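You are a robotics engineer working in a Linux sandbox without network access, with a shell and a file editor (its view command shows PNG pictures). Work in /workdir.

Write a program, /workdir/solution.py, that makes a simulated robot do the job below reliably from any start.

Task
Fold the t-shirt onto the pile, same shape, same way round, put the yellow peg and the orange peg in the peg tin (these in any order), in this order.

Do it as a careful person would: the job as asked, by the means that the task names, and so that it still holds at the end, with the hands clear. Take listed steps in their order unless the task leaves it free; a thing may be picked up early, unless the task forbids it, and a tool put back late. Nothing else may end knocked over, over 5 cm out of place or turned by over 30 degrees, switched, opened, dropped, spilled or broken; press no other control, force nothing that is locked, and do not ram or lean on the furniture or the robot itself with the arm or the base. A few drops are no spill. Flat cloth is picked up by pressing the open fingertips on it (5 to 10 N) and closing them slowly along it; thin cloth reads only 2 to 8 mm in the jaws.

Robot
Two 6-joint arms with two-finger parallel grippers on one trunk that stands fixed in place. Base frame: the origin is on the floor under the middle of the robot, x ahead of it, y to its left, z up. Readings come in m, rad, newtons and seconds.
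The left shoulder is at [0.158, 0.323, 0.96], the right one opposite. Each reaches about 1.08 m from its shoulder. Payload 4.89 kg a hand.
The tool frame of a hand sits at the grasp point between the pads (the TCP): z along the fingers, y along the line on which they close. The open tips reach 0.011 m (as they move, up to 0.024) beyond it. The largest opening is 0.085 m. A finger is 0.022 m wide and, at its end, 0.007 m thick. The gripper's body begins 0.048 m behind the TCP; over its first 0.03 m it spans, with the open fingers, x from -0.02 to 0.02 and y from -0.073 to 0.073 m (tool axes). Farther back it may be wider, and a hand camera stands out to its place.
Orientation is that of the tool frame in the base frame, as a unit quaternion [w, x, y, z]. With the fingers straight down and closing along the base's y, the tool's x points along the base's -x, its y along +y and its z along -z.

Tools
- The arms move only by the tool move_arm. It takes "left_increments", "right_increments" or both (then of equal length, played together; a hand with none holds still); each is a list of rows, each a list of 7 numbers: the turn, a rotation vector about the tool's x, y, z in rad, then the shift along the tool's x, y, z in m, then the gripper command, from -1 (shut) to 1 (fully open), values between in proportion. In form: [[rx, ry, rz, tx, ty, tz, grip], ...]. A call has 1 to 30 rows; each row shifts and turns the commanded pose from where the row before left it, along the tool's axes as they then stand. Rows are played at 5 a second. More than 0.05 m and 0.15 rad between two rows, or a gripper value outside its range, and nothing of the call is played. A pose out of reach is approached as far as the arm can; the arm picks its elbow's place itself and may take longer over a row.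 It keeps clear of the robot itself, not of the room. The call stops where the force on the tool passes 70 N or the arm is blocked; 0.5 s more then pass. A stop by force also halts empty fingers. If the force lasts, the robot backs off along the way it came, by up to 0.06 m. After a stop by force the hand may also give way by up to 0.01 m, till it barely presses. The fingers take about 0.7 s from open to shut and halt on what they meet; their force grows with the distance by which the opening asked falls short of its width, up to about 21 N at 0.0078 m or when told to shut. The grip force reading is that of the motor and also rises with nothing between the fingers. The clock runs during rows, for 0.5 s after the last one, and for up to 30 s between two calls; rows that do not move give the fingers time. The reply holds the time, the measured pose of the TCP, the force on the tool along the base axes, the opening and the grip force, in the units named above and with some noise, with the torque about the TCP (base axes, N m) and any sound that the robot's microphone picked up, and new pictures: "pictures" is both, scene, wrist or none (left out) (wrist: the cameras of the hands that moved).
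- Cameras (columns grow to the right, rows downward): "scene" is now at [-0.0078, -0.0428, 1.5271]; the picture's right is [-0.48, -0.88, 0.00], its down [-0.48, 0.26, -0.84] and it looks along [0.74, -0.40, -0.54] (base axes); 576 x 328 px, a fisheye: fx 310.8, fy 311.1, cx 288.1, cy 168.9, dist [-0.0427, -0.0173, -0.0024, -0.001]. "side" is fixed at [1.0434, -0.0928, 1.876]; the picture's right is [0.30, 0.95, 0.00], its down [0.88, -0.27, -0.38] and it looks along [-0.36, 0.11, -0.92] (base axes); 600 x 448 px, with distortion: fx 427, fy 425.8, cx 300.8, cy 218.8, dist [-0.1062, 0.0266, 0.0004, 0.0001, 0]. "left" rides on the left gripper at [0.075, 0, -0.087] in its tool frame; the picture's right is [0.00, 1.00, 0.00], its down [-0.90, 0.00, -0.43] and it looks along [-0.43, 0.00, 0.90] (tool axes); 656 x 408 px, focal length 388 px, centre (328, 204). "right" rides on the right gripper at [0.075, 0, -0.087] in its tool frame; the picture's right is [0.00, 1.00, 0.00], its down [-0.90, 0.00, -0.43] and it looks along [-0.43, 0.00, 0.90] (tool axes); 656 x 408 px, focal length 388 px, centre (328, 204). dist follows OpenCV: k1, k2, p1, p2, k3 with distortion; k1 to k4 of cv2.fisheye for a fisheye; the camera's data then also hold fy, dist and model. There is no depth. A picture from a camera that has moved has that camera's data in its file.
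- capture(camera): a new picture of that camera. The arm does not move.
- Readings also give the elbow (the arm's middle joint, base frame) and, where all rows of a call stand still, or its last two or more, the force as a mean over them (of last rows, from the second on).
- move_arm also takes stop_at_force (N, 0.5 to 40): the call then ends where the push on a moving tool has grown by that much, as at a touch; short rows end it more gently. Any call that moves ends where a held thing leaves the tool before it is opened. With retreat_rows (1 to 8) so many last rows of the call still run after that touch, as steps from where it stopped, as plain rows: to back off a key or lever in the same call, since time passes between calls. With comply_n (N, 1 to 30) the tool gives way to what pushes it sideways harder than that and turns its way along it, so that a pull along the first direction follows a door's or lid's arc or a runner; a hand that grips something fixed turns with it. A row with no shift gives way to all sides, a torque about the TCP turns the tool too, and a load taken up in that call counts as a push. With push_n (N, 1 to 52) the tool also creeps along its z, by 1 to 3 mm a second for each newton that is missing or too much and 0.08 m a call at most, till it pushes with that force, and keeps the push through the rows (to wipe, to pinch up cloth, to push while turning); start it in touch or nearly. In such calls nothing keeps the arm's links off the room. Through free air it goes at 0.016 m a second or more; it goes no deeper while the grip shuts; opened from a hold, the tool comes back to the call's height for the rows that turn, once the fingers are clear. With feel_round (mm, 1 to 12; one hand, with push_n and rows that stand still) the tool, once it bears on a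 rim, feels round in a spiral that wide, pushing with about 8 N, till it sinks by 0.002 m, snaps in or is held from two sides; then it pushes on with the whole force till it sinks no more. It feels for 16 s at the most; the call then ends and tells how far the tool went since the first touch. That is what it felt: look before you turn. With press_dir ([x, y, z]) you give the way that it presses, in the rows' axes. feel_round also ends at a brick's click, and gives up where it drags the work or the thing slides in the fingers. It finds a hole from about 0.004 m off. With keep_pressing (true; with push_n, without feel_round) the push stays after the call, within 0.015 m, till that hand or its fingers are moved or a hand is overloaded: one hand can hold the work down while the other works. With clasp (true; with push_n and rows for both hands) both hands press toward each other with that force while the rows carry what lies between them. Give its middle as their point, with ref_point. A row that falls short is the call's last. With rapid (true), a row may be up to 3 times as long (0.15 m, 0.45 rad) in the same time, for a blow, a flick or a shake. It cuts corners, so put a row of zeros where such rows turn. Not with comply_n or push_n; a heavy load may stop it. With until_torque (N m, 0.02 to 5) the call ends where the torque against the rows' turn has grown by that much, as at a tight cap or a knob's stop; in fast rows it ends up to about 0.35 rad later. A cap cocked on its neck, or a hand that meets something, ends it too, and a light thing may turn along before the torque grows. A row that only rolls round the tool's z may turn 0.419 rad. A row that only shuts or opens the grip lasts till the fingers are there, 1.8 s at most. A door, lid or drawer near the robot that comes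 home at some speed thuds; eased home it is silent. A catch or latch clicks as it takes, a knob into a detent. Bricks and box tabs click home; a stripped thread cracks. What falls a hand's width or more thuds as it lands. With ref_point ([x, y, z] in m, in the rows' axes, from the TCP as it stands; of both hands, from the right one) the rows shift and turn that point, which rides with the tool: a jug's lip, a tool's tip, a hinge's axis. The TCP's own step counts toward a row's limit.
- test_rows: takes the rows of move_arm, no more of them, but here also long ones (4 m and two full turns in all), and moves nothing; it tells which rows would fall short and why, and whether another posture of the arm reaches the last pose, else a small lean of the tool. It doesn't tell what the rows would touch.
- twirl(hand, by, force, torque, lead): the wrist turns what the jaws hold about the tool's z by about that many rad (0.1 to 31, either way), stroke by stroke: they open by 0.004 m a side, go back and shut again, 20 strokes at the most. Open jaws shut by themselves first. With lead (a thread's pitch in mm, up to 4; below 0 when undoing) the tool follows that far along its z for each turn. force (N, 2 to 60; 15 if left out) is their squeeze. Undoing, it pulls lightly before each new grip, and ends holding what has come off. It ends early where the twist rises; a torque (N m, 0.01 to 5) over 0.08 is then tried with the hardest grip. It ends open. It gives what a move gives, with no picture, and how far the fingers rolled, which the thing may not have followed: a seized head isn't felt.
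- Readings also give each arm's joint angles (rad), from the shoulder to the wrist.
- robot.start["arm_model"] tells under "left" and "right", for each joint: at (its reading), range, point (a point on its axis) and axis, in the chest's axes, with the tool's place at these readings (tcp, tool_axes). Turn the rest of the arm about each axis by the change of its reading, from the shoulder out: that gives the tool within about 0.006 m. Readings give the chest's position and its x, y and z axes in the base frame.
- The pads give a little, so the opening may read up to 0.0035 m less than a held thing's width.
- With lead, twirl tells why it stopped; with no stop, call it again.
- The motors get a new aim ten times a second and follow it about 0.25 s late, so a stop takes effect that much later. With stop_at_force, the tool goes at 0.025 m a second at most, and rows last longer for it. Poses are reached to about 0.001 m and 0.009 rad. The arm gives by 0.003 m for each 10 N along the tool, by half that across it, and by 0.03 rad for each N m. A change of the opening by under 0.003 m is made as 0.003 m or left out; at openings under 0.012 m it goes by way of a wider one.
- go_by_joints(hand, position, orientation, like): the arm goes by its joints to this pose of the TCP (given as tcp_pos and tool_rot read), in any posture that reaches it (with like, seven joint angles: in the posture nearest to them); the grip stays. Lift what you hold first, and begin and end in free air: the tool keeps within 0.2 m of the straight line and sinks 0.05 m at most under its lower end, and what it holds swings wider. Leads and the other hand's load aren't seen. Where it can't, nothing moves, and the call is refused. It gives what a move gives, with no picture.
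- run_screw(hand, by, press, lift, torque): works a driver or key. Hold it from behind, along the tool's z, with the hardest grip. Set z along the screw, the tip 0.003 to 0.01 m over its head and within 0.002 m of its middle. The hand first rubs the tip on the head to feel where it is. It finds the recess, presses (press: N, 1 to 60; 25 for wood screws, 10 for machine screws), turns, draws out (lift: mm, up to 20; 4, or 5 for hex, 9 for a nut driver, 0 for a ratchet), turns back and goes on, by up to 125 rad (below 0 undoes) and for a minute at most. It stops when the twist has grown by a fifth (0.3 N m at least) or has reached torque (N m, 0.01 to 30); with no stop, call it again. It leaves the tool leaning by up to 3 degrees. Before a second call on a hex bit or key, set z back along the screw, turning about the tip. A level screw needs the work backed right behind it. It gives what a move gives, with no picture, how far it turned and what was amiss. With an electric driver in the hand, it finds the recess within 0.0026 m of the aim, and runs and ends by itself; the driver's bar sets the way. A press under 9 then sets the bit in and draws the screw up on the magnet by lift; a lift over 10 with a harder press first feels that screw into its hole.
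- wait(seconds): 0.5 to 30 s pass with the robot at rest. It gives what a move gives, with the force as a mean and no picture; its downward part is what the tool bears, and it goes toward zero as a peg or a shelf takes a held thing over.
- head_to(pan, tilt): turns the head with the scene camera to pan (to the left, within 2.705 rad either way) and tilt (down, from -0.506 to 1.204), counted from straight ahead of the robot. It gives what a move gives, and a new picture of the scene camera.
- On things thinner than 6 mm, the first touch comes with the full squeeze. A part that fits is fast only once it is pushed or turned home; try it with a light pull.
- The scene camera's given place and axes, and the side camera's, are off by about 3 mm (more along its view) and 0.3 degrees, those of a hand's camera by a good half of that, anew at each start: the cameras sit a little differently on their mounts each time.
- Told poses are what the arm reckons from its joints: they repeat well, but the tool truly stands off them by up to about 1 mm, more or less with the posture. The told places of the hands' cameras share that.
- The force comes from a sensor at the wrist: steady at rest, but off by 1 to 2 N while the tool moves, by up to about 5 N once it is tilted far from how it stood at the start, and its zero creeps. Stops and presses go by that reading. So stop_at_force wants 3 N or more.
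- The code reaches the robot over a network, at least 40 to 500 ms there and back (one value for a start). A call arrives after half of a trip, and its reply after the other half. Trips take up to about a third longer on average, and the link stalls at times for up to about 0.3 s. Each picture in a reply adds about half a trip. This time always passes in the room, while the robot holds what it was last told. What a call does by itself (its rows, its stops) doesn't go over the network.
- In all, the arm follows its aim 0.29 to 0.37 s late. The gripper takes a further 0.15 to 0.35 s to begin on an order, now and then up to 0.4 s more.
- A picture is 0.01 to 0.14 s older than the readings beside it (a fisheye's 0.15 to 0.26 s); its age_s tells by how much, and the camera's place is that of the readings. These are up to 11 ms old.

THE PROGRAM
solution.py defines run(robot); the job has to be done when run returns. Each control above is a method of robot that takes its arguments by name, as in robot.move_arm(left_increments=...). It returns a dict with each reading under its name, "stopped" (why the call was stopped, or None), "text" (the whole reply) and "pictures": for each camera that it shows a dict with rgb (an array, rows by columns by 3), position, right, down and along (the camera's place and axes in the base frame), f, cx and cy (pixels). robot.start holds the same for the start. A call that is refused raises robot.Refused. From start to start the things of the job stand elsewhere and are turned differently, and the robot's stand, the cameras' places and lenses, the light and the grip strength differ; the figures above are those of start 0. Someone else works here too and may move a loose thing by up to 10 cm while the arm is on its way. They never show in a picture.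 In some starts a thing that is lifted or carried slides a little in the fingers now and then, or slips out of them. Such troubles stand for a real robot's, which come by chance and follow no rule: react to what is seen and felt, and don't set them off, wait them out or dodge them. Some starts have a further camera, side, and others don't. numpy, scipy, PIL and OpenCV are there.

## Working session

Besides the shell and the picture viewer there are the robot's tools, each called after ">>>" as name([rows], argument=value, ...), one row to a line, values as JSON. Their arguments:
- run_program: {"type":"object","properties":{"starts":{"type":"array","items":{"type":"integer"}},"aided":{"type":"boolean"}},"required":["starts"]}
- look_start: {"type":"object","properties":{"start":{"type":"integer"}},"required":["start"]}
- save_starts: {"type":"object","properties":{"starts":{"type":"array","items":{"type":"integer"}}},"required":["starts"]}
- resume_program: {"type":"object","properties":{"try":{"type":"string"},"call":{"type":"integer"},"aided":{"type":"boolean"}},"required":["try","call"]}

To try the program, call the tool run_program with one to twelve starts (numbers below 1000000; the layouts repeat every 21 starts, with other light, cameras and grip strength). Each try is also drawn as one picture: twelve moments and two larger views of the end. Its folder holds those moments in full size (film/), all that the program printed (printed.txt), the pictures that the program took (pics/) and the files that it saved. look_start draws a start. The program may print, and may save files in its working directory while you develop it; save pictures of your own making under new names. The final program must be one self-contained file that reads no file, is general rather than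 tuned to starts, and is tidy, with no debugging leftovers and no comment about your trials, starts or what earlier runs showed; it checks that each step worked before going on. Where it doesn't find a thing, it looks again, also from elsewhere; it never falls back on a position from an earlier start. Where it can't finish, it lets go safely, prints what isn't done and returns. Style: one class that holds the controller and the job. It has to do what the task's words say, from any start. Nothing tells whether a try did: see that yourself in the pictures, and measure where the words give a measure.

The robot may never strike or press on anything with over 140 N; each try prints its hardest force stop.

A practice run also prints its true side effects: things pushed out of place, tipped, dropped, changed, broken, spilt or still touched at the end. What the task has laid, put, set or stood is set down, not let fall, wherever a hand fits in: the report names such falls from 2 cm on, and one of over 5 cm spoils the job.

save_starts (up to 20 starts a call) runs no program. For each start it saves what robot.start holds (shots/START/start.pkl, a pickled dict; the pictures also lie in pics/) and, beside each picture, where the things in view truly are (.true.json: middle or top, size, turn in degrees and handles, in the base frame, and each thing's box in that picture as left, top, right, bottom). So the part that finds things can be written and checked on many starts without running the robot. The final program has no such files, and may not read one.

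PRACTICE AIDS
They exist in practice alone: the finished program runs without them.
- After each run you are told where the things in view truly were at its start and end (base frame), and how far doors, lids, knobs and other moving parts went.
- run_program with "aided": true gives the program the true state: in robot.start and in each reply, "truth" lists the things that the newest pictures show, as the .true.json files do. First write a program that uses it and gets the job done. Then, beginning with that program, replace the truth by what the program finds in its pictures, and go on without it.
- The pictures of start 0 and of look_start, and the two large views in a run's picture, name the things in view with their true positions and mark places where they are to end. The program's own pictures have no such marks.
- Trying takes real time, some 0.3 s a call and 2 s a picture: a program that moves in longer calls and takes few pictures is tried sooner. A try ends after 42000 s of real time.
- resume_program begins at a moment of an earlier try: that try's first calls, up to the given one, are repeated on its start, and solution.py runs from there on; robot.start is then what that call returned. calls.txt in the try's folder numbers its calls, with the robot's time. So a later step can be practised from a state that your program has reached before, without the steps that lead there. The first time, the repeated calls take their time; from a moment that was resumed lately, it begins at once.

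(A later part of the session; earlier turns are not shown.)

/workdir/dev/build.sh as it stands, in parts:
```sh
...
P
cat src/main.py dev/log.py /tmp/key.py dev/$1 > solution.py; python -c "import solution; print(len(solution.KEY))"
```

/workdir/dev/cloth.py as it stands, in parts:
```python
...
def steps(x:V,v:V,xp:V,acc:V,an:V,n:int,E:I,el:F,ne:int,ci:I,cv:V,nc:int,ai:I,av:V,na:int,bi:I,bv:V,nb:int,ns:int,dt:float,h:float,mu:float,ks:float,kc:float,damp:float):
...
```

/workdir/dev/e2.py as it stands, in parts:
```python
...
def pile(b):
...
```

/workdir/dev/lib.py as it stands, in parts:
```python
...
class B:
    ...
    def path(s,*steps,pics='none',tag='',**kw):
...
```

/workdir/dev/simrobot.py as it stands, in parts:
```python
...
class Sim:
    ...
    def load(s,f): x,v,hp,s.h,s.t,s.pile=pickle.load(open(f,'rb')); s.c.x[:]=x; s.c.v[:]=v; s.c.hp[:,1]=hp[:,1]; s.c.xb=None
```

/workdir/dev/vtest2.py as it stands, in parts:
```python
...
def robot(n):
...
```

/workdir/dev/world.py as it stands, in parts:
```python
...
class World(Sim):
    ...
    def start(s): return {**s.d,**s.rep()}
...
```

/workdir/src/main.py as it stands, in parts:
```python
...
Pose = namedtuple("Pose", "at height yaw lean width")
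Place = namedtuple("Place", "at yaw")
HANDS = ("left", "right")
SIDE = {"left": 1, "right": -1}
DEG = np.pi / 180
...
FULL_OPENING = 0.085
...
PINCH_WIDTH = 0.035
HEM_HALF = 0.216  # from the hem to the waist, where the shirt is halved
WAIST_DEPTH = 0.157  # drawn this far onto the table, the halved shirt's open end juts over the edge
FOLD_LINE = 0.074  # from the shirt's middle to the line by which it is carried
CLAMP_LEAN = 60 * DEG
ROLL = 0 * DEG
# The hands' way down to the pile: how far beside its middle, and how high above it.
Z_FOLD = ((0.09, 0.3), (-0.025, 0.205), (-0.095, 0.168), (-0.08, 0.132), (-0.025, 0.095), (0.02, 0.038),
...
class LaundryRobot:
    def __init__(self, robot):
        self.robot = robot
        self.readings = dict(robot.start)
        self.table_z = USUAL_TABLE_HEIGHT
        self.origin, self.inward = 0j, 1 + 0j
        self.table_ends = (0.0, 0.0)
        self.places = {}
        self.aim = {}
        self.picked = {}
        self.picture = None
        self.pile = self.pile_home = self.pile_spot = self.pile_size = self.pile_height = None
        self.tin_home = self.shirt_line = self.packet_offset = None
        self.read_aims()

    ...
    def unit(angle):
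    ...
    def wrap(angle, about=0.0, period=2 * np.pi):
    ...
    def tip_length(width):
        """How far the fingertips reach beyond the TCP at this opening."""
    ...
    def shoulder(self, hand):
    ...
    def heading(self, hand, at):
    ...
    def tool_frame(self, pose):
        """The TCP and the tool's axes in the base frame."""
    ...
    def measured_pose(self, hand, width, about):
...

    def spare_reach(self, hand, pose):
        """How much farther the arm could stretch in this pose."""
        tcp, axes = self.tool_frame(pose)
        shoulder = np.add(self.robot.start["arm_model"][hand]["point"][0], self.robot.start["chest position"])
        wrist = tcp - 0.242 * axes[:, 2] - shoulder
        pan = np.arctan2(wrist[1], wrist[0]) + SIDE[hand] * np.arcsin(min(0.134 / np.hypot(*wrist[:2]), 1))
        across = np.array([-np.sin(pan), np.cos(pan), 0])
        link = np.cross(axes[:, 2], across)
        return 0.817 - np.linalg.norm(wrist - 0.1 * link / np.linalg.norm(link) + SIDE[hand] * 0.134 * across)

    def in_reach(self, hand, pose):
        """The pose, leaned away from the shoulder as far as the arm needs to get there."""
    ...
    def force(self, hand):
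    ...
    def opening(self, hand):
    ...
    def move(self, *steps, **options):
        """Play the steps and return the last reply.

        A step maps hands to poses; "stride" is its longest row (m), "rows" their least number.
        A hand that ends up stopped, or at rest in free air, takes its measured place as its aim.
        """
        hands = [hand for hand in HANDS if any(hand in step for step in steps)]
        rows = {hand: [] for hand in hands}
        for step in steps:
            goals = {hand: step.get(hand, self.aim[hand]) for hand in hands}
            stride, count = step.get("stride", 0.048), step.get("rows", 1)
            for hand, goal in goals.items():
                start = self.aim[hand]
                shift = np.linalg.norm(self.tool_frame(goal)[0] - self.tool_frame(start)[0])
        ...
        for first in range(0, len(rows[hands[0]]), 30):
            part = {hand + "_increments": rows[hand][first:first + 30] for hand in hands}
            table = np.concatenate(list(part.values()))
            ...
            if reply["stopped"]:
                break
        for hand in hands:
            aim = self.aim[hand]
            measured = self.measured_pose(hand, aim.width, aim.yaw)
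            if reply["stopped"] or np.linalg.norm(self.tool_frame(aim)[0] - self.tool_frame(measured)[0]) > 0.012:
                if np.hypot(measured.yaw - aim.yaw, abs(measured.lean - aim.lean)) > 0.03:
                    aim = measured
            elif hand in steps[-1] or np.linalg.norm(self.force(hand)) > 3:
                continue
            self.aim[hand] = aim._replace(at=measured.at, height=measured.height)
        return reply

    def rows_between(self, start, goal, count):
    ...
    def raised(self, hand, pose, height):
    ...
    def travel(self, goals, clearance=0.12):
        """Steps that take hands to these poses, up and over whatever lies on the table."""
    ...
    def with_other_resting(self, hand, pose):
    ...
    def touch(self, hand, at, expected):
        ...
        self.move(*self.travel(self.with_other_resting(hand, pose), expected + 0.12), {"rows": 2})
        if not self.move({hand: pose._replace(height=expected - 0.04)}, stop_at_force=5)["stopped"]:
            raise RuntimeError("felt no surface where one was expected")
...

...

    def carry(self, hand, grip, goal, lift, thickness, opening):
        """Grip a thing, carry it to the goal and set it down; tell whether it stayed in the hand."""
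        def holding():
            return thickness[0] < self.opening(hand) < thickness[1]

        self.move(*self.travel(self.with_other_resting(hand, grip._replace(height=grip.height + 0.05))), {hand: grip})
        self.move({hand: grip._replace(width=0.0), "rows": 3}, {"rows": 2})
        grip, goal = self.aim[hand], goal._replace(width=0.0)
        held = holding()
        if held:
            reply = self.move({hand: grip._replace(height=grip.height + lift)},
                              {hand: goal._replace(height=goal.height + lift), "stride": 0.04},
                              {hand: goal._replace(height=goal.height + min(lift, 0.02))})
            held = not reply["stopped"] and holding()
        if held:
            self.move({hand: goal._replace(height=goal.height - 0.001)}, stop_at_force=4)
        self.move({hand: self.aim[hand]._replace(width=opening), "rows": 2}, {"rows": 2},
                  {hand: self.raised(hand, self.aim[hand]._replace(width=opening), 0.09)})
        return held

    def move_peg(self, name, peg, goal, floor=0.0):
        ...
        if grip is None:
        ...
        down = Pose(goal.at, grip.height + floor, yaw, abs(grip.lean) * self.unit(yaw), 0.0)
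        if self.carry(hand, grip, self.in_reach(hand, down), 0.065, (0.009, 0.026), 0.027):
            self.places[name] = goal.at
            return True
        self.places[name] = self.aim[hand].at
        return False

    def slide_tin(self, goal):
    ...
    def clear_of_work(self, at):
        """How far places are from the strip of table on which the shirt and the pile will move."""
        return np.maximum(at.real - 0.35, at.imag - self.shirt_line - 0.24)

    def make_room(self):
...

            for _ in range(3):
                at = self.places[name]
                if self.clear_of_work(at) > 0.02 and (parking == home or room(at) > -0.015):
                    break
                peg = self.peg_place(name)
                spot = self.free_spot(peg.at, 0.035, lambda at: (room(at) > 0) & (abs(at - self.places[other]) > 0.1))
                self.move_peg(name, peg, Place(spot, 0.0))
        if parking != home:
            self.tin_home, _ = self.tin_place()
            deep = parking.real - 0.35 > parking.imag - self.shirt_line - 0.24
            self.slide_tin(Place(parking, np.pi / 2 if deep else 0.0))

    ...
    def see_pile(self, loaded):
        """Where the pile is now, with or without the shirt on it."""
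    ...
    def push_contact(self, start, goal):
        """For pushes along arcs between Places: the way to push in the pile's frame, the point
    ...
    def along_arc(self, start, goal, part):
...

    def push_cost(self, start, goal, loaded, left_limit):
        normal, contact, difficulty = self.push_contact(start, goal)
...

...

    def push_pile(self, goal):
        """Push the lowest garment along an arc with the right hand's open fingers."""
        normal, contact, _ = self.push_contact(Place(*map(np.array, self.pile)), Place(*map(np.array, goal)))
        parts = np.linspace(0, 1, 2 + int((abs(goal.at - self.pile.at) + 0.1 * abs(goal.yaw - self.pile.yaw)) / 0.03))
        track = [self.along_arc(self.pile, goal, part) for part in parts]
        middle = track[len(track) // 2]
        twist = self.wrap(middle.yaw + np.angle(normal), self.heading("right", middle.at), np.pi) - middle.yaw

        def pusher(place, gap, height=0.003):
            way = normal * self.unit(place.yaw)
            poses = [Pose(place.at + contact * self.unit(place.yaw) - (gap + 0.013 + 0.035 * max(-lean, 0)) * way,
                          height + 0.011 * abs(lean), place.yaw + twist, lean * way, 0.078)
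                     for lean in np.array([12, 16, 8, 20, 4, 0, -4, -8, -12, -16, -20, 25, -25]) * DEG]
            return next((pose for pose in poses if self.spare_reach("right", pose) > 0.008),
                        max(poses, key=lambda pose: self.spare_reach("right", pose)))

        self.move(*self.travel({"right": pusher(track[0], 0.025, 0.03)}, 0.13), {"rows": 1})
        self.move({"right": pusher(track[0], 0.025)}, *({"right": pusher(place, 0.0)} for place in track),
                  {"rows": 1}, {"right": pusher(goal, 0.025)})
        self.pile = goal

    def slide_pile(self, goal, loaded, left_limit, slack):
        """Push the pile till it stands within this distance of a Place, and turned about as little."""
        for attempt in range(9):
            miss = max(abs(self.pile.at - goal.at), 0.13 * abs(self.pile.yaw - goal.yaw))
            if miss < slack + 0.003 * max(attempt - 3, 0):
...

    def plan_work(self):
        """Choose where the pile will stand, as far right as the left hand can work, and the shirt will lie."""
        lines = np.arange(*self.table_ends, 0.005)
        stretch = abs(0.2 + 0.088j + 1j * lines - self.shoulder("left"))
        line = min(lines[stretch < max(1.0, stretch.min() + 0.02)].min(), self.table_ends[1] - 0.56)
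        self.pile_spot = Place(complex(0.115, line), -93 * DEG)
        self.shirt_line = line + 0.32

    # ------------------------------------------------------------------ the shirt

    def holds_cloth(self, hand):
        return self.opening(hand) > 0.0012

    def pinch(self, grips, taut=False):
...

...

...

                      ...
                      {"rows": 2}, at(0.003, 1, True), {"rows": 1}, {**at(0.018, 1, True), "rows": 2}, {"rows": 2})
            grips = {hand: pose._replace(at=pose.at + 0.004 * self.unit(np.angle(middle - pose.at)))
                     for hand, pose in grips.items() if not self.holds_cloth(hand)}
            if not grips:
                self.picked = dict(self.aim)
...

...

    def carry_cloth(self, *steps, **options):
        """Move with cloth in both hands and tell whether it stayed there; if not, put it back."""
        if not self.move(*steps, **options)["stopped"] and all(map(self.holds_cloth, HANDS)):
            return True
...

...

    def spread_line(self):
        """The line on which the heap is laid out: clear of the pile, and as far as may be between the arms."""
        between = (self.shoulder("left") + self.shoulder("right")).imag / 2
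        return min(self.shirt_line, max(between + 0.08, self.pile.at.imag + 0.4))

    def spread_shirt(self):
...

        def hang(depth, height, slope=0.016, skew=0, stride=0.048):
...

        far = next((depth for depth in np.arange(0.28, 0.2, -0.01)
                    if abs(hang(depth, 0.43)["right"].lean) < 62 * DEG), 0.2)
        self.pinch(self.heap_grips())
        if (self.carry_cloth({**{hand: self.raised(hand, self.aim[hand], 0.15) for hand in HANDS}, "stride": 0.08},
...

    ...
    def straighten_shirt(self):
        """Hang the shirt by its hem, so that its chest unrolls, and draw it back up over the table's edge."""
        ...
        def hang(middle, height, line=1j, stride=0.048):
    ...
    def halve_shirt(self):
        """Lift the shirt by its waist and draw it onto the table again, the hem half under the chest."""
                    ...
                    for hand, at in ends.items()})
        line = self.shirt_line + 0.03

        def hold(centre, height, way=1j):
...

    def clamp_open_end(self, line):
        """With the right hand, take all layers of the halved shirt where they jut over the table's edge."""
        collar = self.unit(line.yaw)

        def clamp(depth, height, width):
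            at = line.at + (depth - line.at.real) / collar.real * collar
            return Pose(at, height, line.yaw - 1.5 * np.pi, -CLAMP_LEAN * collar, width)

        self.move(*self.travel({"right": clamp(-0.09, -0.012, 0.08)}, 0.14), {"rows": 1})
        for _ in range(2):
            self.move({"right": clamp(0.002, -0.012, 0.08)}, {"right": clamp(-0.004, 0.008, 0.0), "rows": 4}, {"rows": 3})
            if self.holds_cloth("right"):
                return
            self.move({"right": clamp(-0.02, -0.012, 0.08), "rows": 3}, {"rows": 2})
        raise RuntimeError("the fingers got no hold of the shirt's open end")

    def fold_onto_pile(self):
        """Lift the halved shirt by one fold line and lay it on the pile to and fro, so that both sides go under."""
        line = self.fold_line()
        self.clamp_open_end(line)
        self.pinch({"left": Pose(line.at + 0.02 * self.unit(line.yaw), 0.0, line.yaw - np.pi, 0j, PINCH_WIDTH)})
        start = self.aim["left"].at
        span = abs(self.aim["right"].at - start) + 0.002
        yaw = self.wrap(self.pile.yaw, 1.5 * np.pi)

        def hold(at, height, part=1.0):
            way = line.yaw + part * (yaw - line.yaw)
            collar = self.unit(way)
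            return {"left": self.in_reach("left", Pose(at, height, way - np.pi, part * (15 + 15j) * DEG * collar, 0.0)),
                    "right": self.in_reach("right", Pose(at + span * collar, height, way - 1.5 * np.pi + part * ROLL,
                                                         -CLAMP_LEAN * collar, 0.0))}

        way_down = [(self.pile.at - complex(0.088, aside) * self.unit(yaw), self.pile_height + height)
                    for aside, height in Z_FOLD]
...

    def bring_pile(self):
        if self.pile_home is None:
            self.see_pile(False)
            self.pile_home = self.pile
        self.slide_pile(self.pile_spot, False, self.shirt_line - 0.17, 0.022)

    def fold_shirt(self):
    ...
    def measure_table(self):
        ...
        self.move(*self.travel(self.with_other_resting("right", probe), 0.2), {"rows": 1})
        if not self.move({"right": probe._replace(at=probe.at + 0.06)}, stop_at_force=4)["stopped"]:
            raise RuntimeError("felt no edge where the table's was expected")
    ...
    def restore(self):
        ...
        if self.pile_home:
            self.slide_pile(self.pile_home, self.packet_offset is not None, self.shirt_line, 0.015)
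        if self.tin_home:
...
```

```bash
cd /workdir && cp src/main.py src/main_012.py && python3 - <<'E'
import re
s=open('src/main.py').read()
def rep(a,b,n=1):
    global s
    assert s.count(a)>=1,a
    assert n==0 or s.count(a)==n,(a,s.count(a))
    s=s.replace(a,b)
def fn(name,new):
    global s
    m=re.search(r'    def '+name+r'\(.*?(?=\n    def |\n    @|\n    # ---|\n\ndef run)',s,re.S); assert m,name
    s=s[:m.start()]+new.strip('\n')+'\n'+s[m.end():]
rep('''HEM_HALF = 0.216  # from the hem to the waist, where the shirt is halved
WAIST_DEPTH = 0.157''','''HEM_HALF = 0.209  # from the hem to the waist, where the shirt is halved
WAIST_DEPTH = 0.16''')
rep('FOLD_LINE = 0.074','FOLD_LINE = 0.08')
rep('''CLAMP_LEAN = 60 * DEG
ROLL = 0 * DEG
''','''CLAMP_LEAN = 70 * DEG
LAYER = 0.0012  # what one layer of cloth reads between the fingers
''')
rep('self.tin_home = self.shirt_line = self.packet_offset = None','self.tin_home = self.shirt_line = self.halving_line = self.packet_offset = None')
fn('spare_reach','''
    def spare_reach(self, hand, pose):
        """How much farther the arm could stretch in this pose."""
        tilt, length = abs(pose.lean), 0.242 + self.tip_length(pose.width)
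        aside = pose.lean * np.sinc(tilt / np.pi)
        wrist = pose.at - length * aside - self.shoulder(hand)
        rise = self.table_z + pose.height + length * np.cos(tilt) - self.robot.start["chest position"][2]
        ahead = self.unit(np.angle(wrist) + SIDE[hand] * np.arcsin(np.minimum(0.134 / abs(wrist), 1)))
        pitch = np.arctan2((aside / ahead).real, np.cos(tilt))
        return 0.817 - np.hypot((wrist / ahead).real - 0.1 * np.cos(pitch), rise - 0.1 * np.sin(pitch))
''')
# move returns whether it went through
rep('''        """Play the steps and return the last reply.
''','''        """Play the steps and tell whether the hands got to their end.
''')
rep('''        for hand in hands:
            aim = self.aim[hand]
            measured = self.measured_pose(hand, aim.width, aim.yaw)
            if reply["stopped"] or np.linalg.norm(self.tool_frame(aim)[0] - self.tool_frame(measured)[0]) > 0.012:
                if np.hypot(measured.yaw - aim.yaw, abs(measured.lean - aim.lean)) > 0.03:
                    aim = measured
            elif hand in steps[-1] or np.linalg.norm(self.force(hand)) > 3:
                continue
            self.aim[hand] = aim._replace(at=measured.at, height=measured.height)
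        return reply
''','''        misses = [self.settle_aim(hand, reply["stopped"], hand not in steps[-1]) for hand in hands]
        return not reply["stopped"] and max(misses) < 0.03

    def settle_aim(self, hand, stopped, resting):
        """Return how far a hand is from its aim, and take its measured place as the aim if it
        was stopped, fell short or rests in free air."""
        aim = self.aim[hand]
        measured = self.measured_pose(hand, aim.width, aim.yaw)
        miss = np.linalg.norm(self.tool_frame(aim)[0] - self.tool_frame(measured)[0])
        astray = stopped or miss > 0.012
        if astray and np.hypot(measured.yaw - aim.yaw, abs(measured.lean - aim.lean)) > 0.03:
            self.aim[hand] = measured
        elif astray or resting and np.linalg.norm(self.force(hand)) < 3:
            self.aim[hand] = aim._replace(at=measured.at, height=measured.height)
        return miss
''')
rep('''        A hand that ends up stopped, or at rest in free air, takes its measured place as its aim.
''','')
rep('''if not self.move({hand: pose._replace(height=expected - 0.04)}, stop_at_force=5)["stopped"]:''','''if self.move({hand: pose._replace(height=expected - 0.04)}, stop_at_force=5):''')
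rep('''if not self.move({"right": probe._replace(at=probe.at + 0.06)}, stop_at_force=4)["stopped"]:''','''if self.move({"right": probe._replace(at=probe.at + 0.06)}, stop_at_force=4):''')
rep('''if not self.move(*steps, **options)["stopped"] and all''','''if self.move(*steps) and all''')
rep('def carry_cloth(self, *steps, **options):','def carry_cloth(self, *steps):')
fn('carry','''
    def carry(self, hand, grip, goal, lift, thickness, opening):
        """Grip a thing, carry it to the goal and set it down; tell whether it stayed in the hand."""
        def holding():
            return thickness[0] < self.opening(hand) < thickness[1]

        above = self.with_other_resting(hand, grip._replace(height=grip.height + 0.05))
        if not self.move(*self.travel(above), {hand: grip}):
            return False
        self.move({hand: grip._replace(width=0.0), "rows": 3}, {"rows": 2})
        grip, goal = self.aim[hand], goal._replace(width=0.0)
        held = holding() and self.move({hand: grip._replace(height=grip.height + lift)},
                                       {hand: goal._replace(height=goal.height + lift), "stride": 0.04},
                                       {hand: goal._replace(height=goal.height + min(lift, 0.02))}) and holding()
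        if held:
            self.move({hand: goal._replace(height=goal.height - 0.001)}, stop_at_force=4)
        opened = self.aim[hand]._replace(width=opening)
        self.move({hand: opened, "rows": 2}, {"rows": 2}, {hand: self.raised(hand, opened, 0.09)})
        return held
''')
rep('''        if self.carry(hand, grip, self.in_reach(hand, down), 0.065, (0.009, 0.026), 0.027):
            self.places[name] = goal.at
            return True
        self.places[name] = self.aim[hand].at
        return False
''','''        if self.carry(hand, grip, self.in_reach(hand, down), 0.065, (0.009, 0.026), 0.027):
            self.places[name] = goal.at
        else:
            self.places[name] = self.aim[hand].at
''')
rep('at.imag - self.shirt_line - 0.24)','at.imag - self.halving_line - 0.21)')
rep('parking.imag - self.shirt_line - 0.24','parking.imag - self.halving_line - 0.21')
# pushes
fn('push_cost','''
    def pusher(self, place, normal, contact, gap, lean):
        """The pose of the open fingers, this far from a point of the pile's side; leaning back, they
        meet its top first."""
        way = normal * self.unit(place.yaw)
        at = place.at + contact * self.unit(place.yaw) - (gap + 0.013 + 0.035 * max(-lean, 0)) * way
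        return Pose(at, 0.003 + 0.011 * abs(lean), np.angle(way), lean * way, 0.078)

    def push_cost(self, start, goal, loaded, left_limit):
        normal, contact, difficulty = self.push_contact(start, goal)
        cost = 1 + abs(goal.at - start.at) + 3 * difficulty ** 2 + 30 * np.maximum(difficulty - 0.55, 0)
        for part in (0.0, 0.33, 0.67, 1.0):
            place = self.along_arc(start, goal, part)
            poses = [self.pusher(place, normal, contact, 0.025, lean * DEG) for lean in (4 if loaded else -20, 20)]
            spares = [self.spare_reach("right", pose) for pose in poses]
            most = np.maximum(*spares)
            trespass = [0.005 - most, (0.025 - most) / 30, spares[1] - 0.58, poses[1].at.imag + 0.025 - left_limit]
            if part:
                at, way = place.at, self.unit(place.yaw)
                width = (abs(way.imag) * self.pile_size.real + abs(way.real) * self.pile_size.imag) / 2
                trespass += [0.08 - at.real, at.real - 0.3, at.imag + width - left_limit,
                             self.table_ends[0] + 0.14 - at.imag]
            cost = cost + 1000 * np.maximum(np.max(trespass, axis=0), 0)
        return cost
''')
fn('push_pile','''
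    def push_pile(self, goal):
        """Push the lowest garment along an arc with the right hand's open fingers."""
        normal, contact, _ = self.push_contact(Place(*map(np.array, self.pile)), Place(*map(np.array, goal)))
        length = abs(goal.at - self.pile.at) + 0.1 * abs(goal.yaw - self.pile.yaw)
        track = [self.along_arc(self.pile, goal, part) for part in np.linspace(0, 1, 2 + int(length / 0.03))]
        middle = track[len(track) // 2]
        twist = self.wrap(middle.yaw + np.angle(normal), self.heading("right", middle.at), np.pi) - middle.yaw

        def beside(place, gap):
            poses = [self.pusher(place, normal, contact, gap, lean * DEG)._replace(yaw=place.yaw + twist)
                     for lean in sorted(range(-24, 25, 4), key=lambda lean: abs(lean - 12.5))]
            return max(poses, key=lambda pose: min(self.spare_reach("right", pose), 0.008))

        first = beside(self.pile, 0.025)
        if self.move(*self.travel({"right": first._replace(height=0.03)}, 0.13), {"rows": 1}):
            self.move({"right": first}, *({"right": beside(place, 0.0)} for place in track), {"rows": 1},
                      {"right": beside(goal, 0.025)})
            self.pile = goal
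''')
rep('0.13 * abs(self.pile.yaw - goal.yaw))','0.1 * abs(self.pile.yaw - goal.yaw))')
fn('plan_work','''
    def plan_work(self):
        """Choose where the pile will stand, as far right as the left hand can work, and the shirt will lie."""
        lines = np.arange(*self.table_ends, 0.005)
        stretch = abs(0.2 + 0.088j + 1j * lines - self.shoulder("left"))
        line = min(lines[stretch < max(1.0, stretch.min() + 0.008)].min(), self.table_ends[1] - 0.56)
        self.pile_spot = Place(complex(0.115, line), -96 * DEG)
        self.halving_line = line + 0.35
        self.shirt_line = min(line + 0.32, self.shoulder("left").imag - 0.11)
''')
rep('return self.opening(hand) > 0.0012','return self.opening(hand) > LAYER')
rep('''            grips = {hand: pose._replace(at=pose.at + 0.004 * self.unit(np.angle(middle - pose.at)))
                     for hand, pose in grips.items() if not self.holds_cloth(hand)}
''','''            jammed = [hand for hand in grips if self.opening(hand) > 5.7 * LAYER and depth < 0.002]
            grips = {hand: pose._replace(at=pose.at + 0.004 * self.unit(np.angle(middle - pose.at)))
                     for hand, pose in grips.items() if hand in jammed or not self.holds_cloth(hand)}
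''')
fn('spread_line','''
    def spread_line(self):
        """The line on which the heap is laid out: clear of the pile, and as far as may be between the arms."""
        return min(self.shirt_line, max(self.shoulder("right").imag + 0.5, self.pile.at.imag + 0.4))
''')
rep('''        far = next((depth for depth in np.arange(0.28, 0.2, -0.01)
                    if abs(hang(depth, 0.43)["right"].lean) < 62 * DEG), 0.2)
''','''        far = next((depth for depth in np.arange(0.28, 0.16, -0.01)
                    if all(abs(hang(depth, 0.43)[hand].lean) < (62 + 150 * max(0.21 - depth, 0)) * DEG
                           for hand in HANDS)), 0.16)
''')
rep('line = self.shirt_line + 0.03\n','line = self.halving_line\n')
fn('clamp_open_end','''
    def clamp_open_end(self, line):
        """With the right hand, scoop up the halved shirt's layers where they hang over the edge, and clamp them."""
        collar = self.unit(line.yaw)

        def jaws(depth, height, width, swing):
            """The pose that has the lower fingertip at this depth and height."""
            depth += width / 2 * np.cos(CLAMP_LEAN) - 0.011 * np.sin(swing)
            return Pose(line.at + (depth - line.at.real) / collar.real * collar, height + width / 2 * np.sin(CLAMP_LEAN),
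                        line.yaw - 1.5 * np.pi + swing, -CLAMP_LEAN * collar * self.unit(swing), width)

        swing = max(np.arange(0, 25, 3) * DEG,
                    key=lambda swing: min(self.spare_reach("right", jaws(-0.004, -0.065, FULL_OPENING, swing)), 0.01))

        def at(depth, height, width=FULL_OPENING, rows=1):
            return {"right": jaws(depth, height, width, swing), "rows": rows}

        self.move(*self.travel({"right": at(-0.09, -0.057)["right"]}, 0.14), {"rows": 1})
        for attempt, low in enumerate((-0.057, -0.064, -0.052)):
            if attempt:
                self.move(at(-0.004, 0.002, rows=4), {"rows": 1}, at(-0.075, 0.0), at(-0.075, low), {"rows": 1})
            if not self.move(at(-0.03, low), at(-0.004, low, rows=2), at(-0.004, 0.002, rows=4),
                             at(-0.003, 0.008, 0.0, 6), {"rows": 3}):
                break
            if self.opening("right") > (3.55 if attempt < 2 else 1) * LAYER:
                return
        raise RuntimeError("the fingers got no hold of the shirt's open end")
''')
rep('yaw = self.wrap(self.pile.yaw, 1.5 * np.pi)','yaw = self.wrap(self.pile.yaw + 2 * DEG, 1.5 * np.pi)')
rep(' + part * ROLL,',',')
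rep('complex(0.088, aside)','complex(0.098, aside)')
rep('self.shirt_line - 0.17, 0.022)','self.halving_line - 0.2, 0.022)')
fn('bring_pile','''
    def bring_pile(self):
        self.see_pile(False)
        self.pile_home = self.pile
        self.slide_pile(self.pile_spot, False, self.halving_line - 0.2, 0.022)
''')
rep('''        for _ in range(3):
            if self.straighten_shirt():
                self.bring_pile()
                if self.halve_shirt():
                    break
        else:
            raise RuntimeError("the shirt would not lie straight")
''','''        if not any(self.straighten_shirt() and self.halve_shirt() for _ in range(3)):
            raise RuntimeError("the shirt would not lie straight")
        self.bring_pile()
''')
rep('self.packet_offset is not None, self.shirt_line, 0.015)','self.packet_offset is not None, self.halving_line, 0.018)')
open('src/main.py','w').write(s)
E
python3 - <<'E'
import sys,pickle; sys.path[:0]=['/workdir/src']
import numpy as np, main, main_012
class R: start=pickle.load(open('/workdir/shots/5/start.pkl','rb'))
a,b=main.LaundryRobot(R),main_012.LaundryRobot(R); r=np.random.default_rng(0); e=[]
for L in (a,b): L.origin=0.7*np.exp(-0.3j); L.inward=np.exp(-0.3j)
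for _ in range(2000):
    p=main.Pose(complex(r.uniform(-.1,.4),r.uniform(-.6,.6)),r.uniform(0,.4),r.uniform(-3,3),r.uniform(0,1.3)*np.exp(1j*r.uniform(0,7)),r.uniform(0,.085)); h=r.choice(main.HANDS)
    e.append(a.spare_reach(h,p)-b.spare_reach(h,p))
print(np.abs(e).max()); print(R.start['arm_model']['right']['range'])
E
```

```text
6.661338147750939e-16
[[-2.96706, 2.96706], [-1.65806, 1.95477], [0.0, 0.0], [0.03491, 2.86234], [-1.15192, 4.76475], [-2.96706, 2.96706], [-3.05433, 3.05433]]
```

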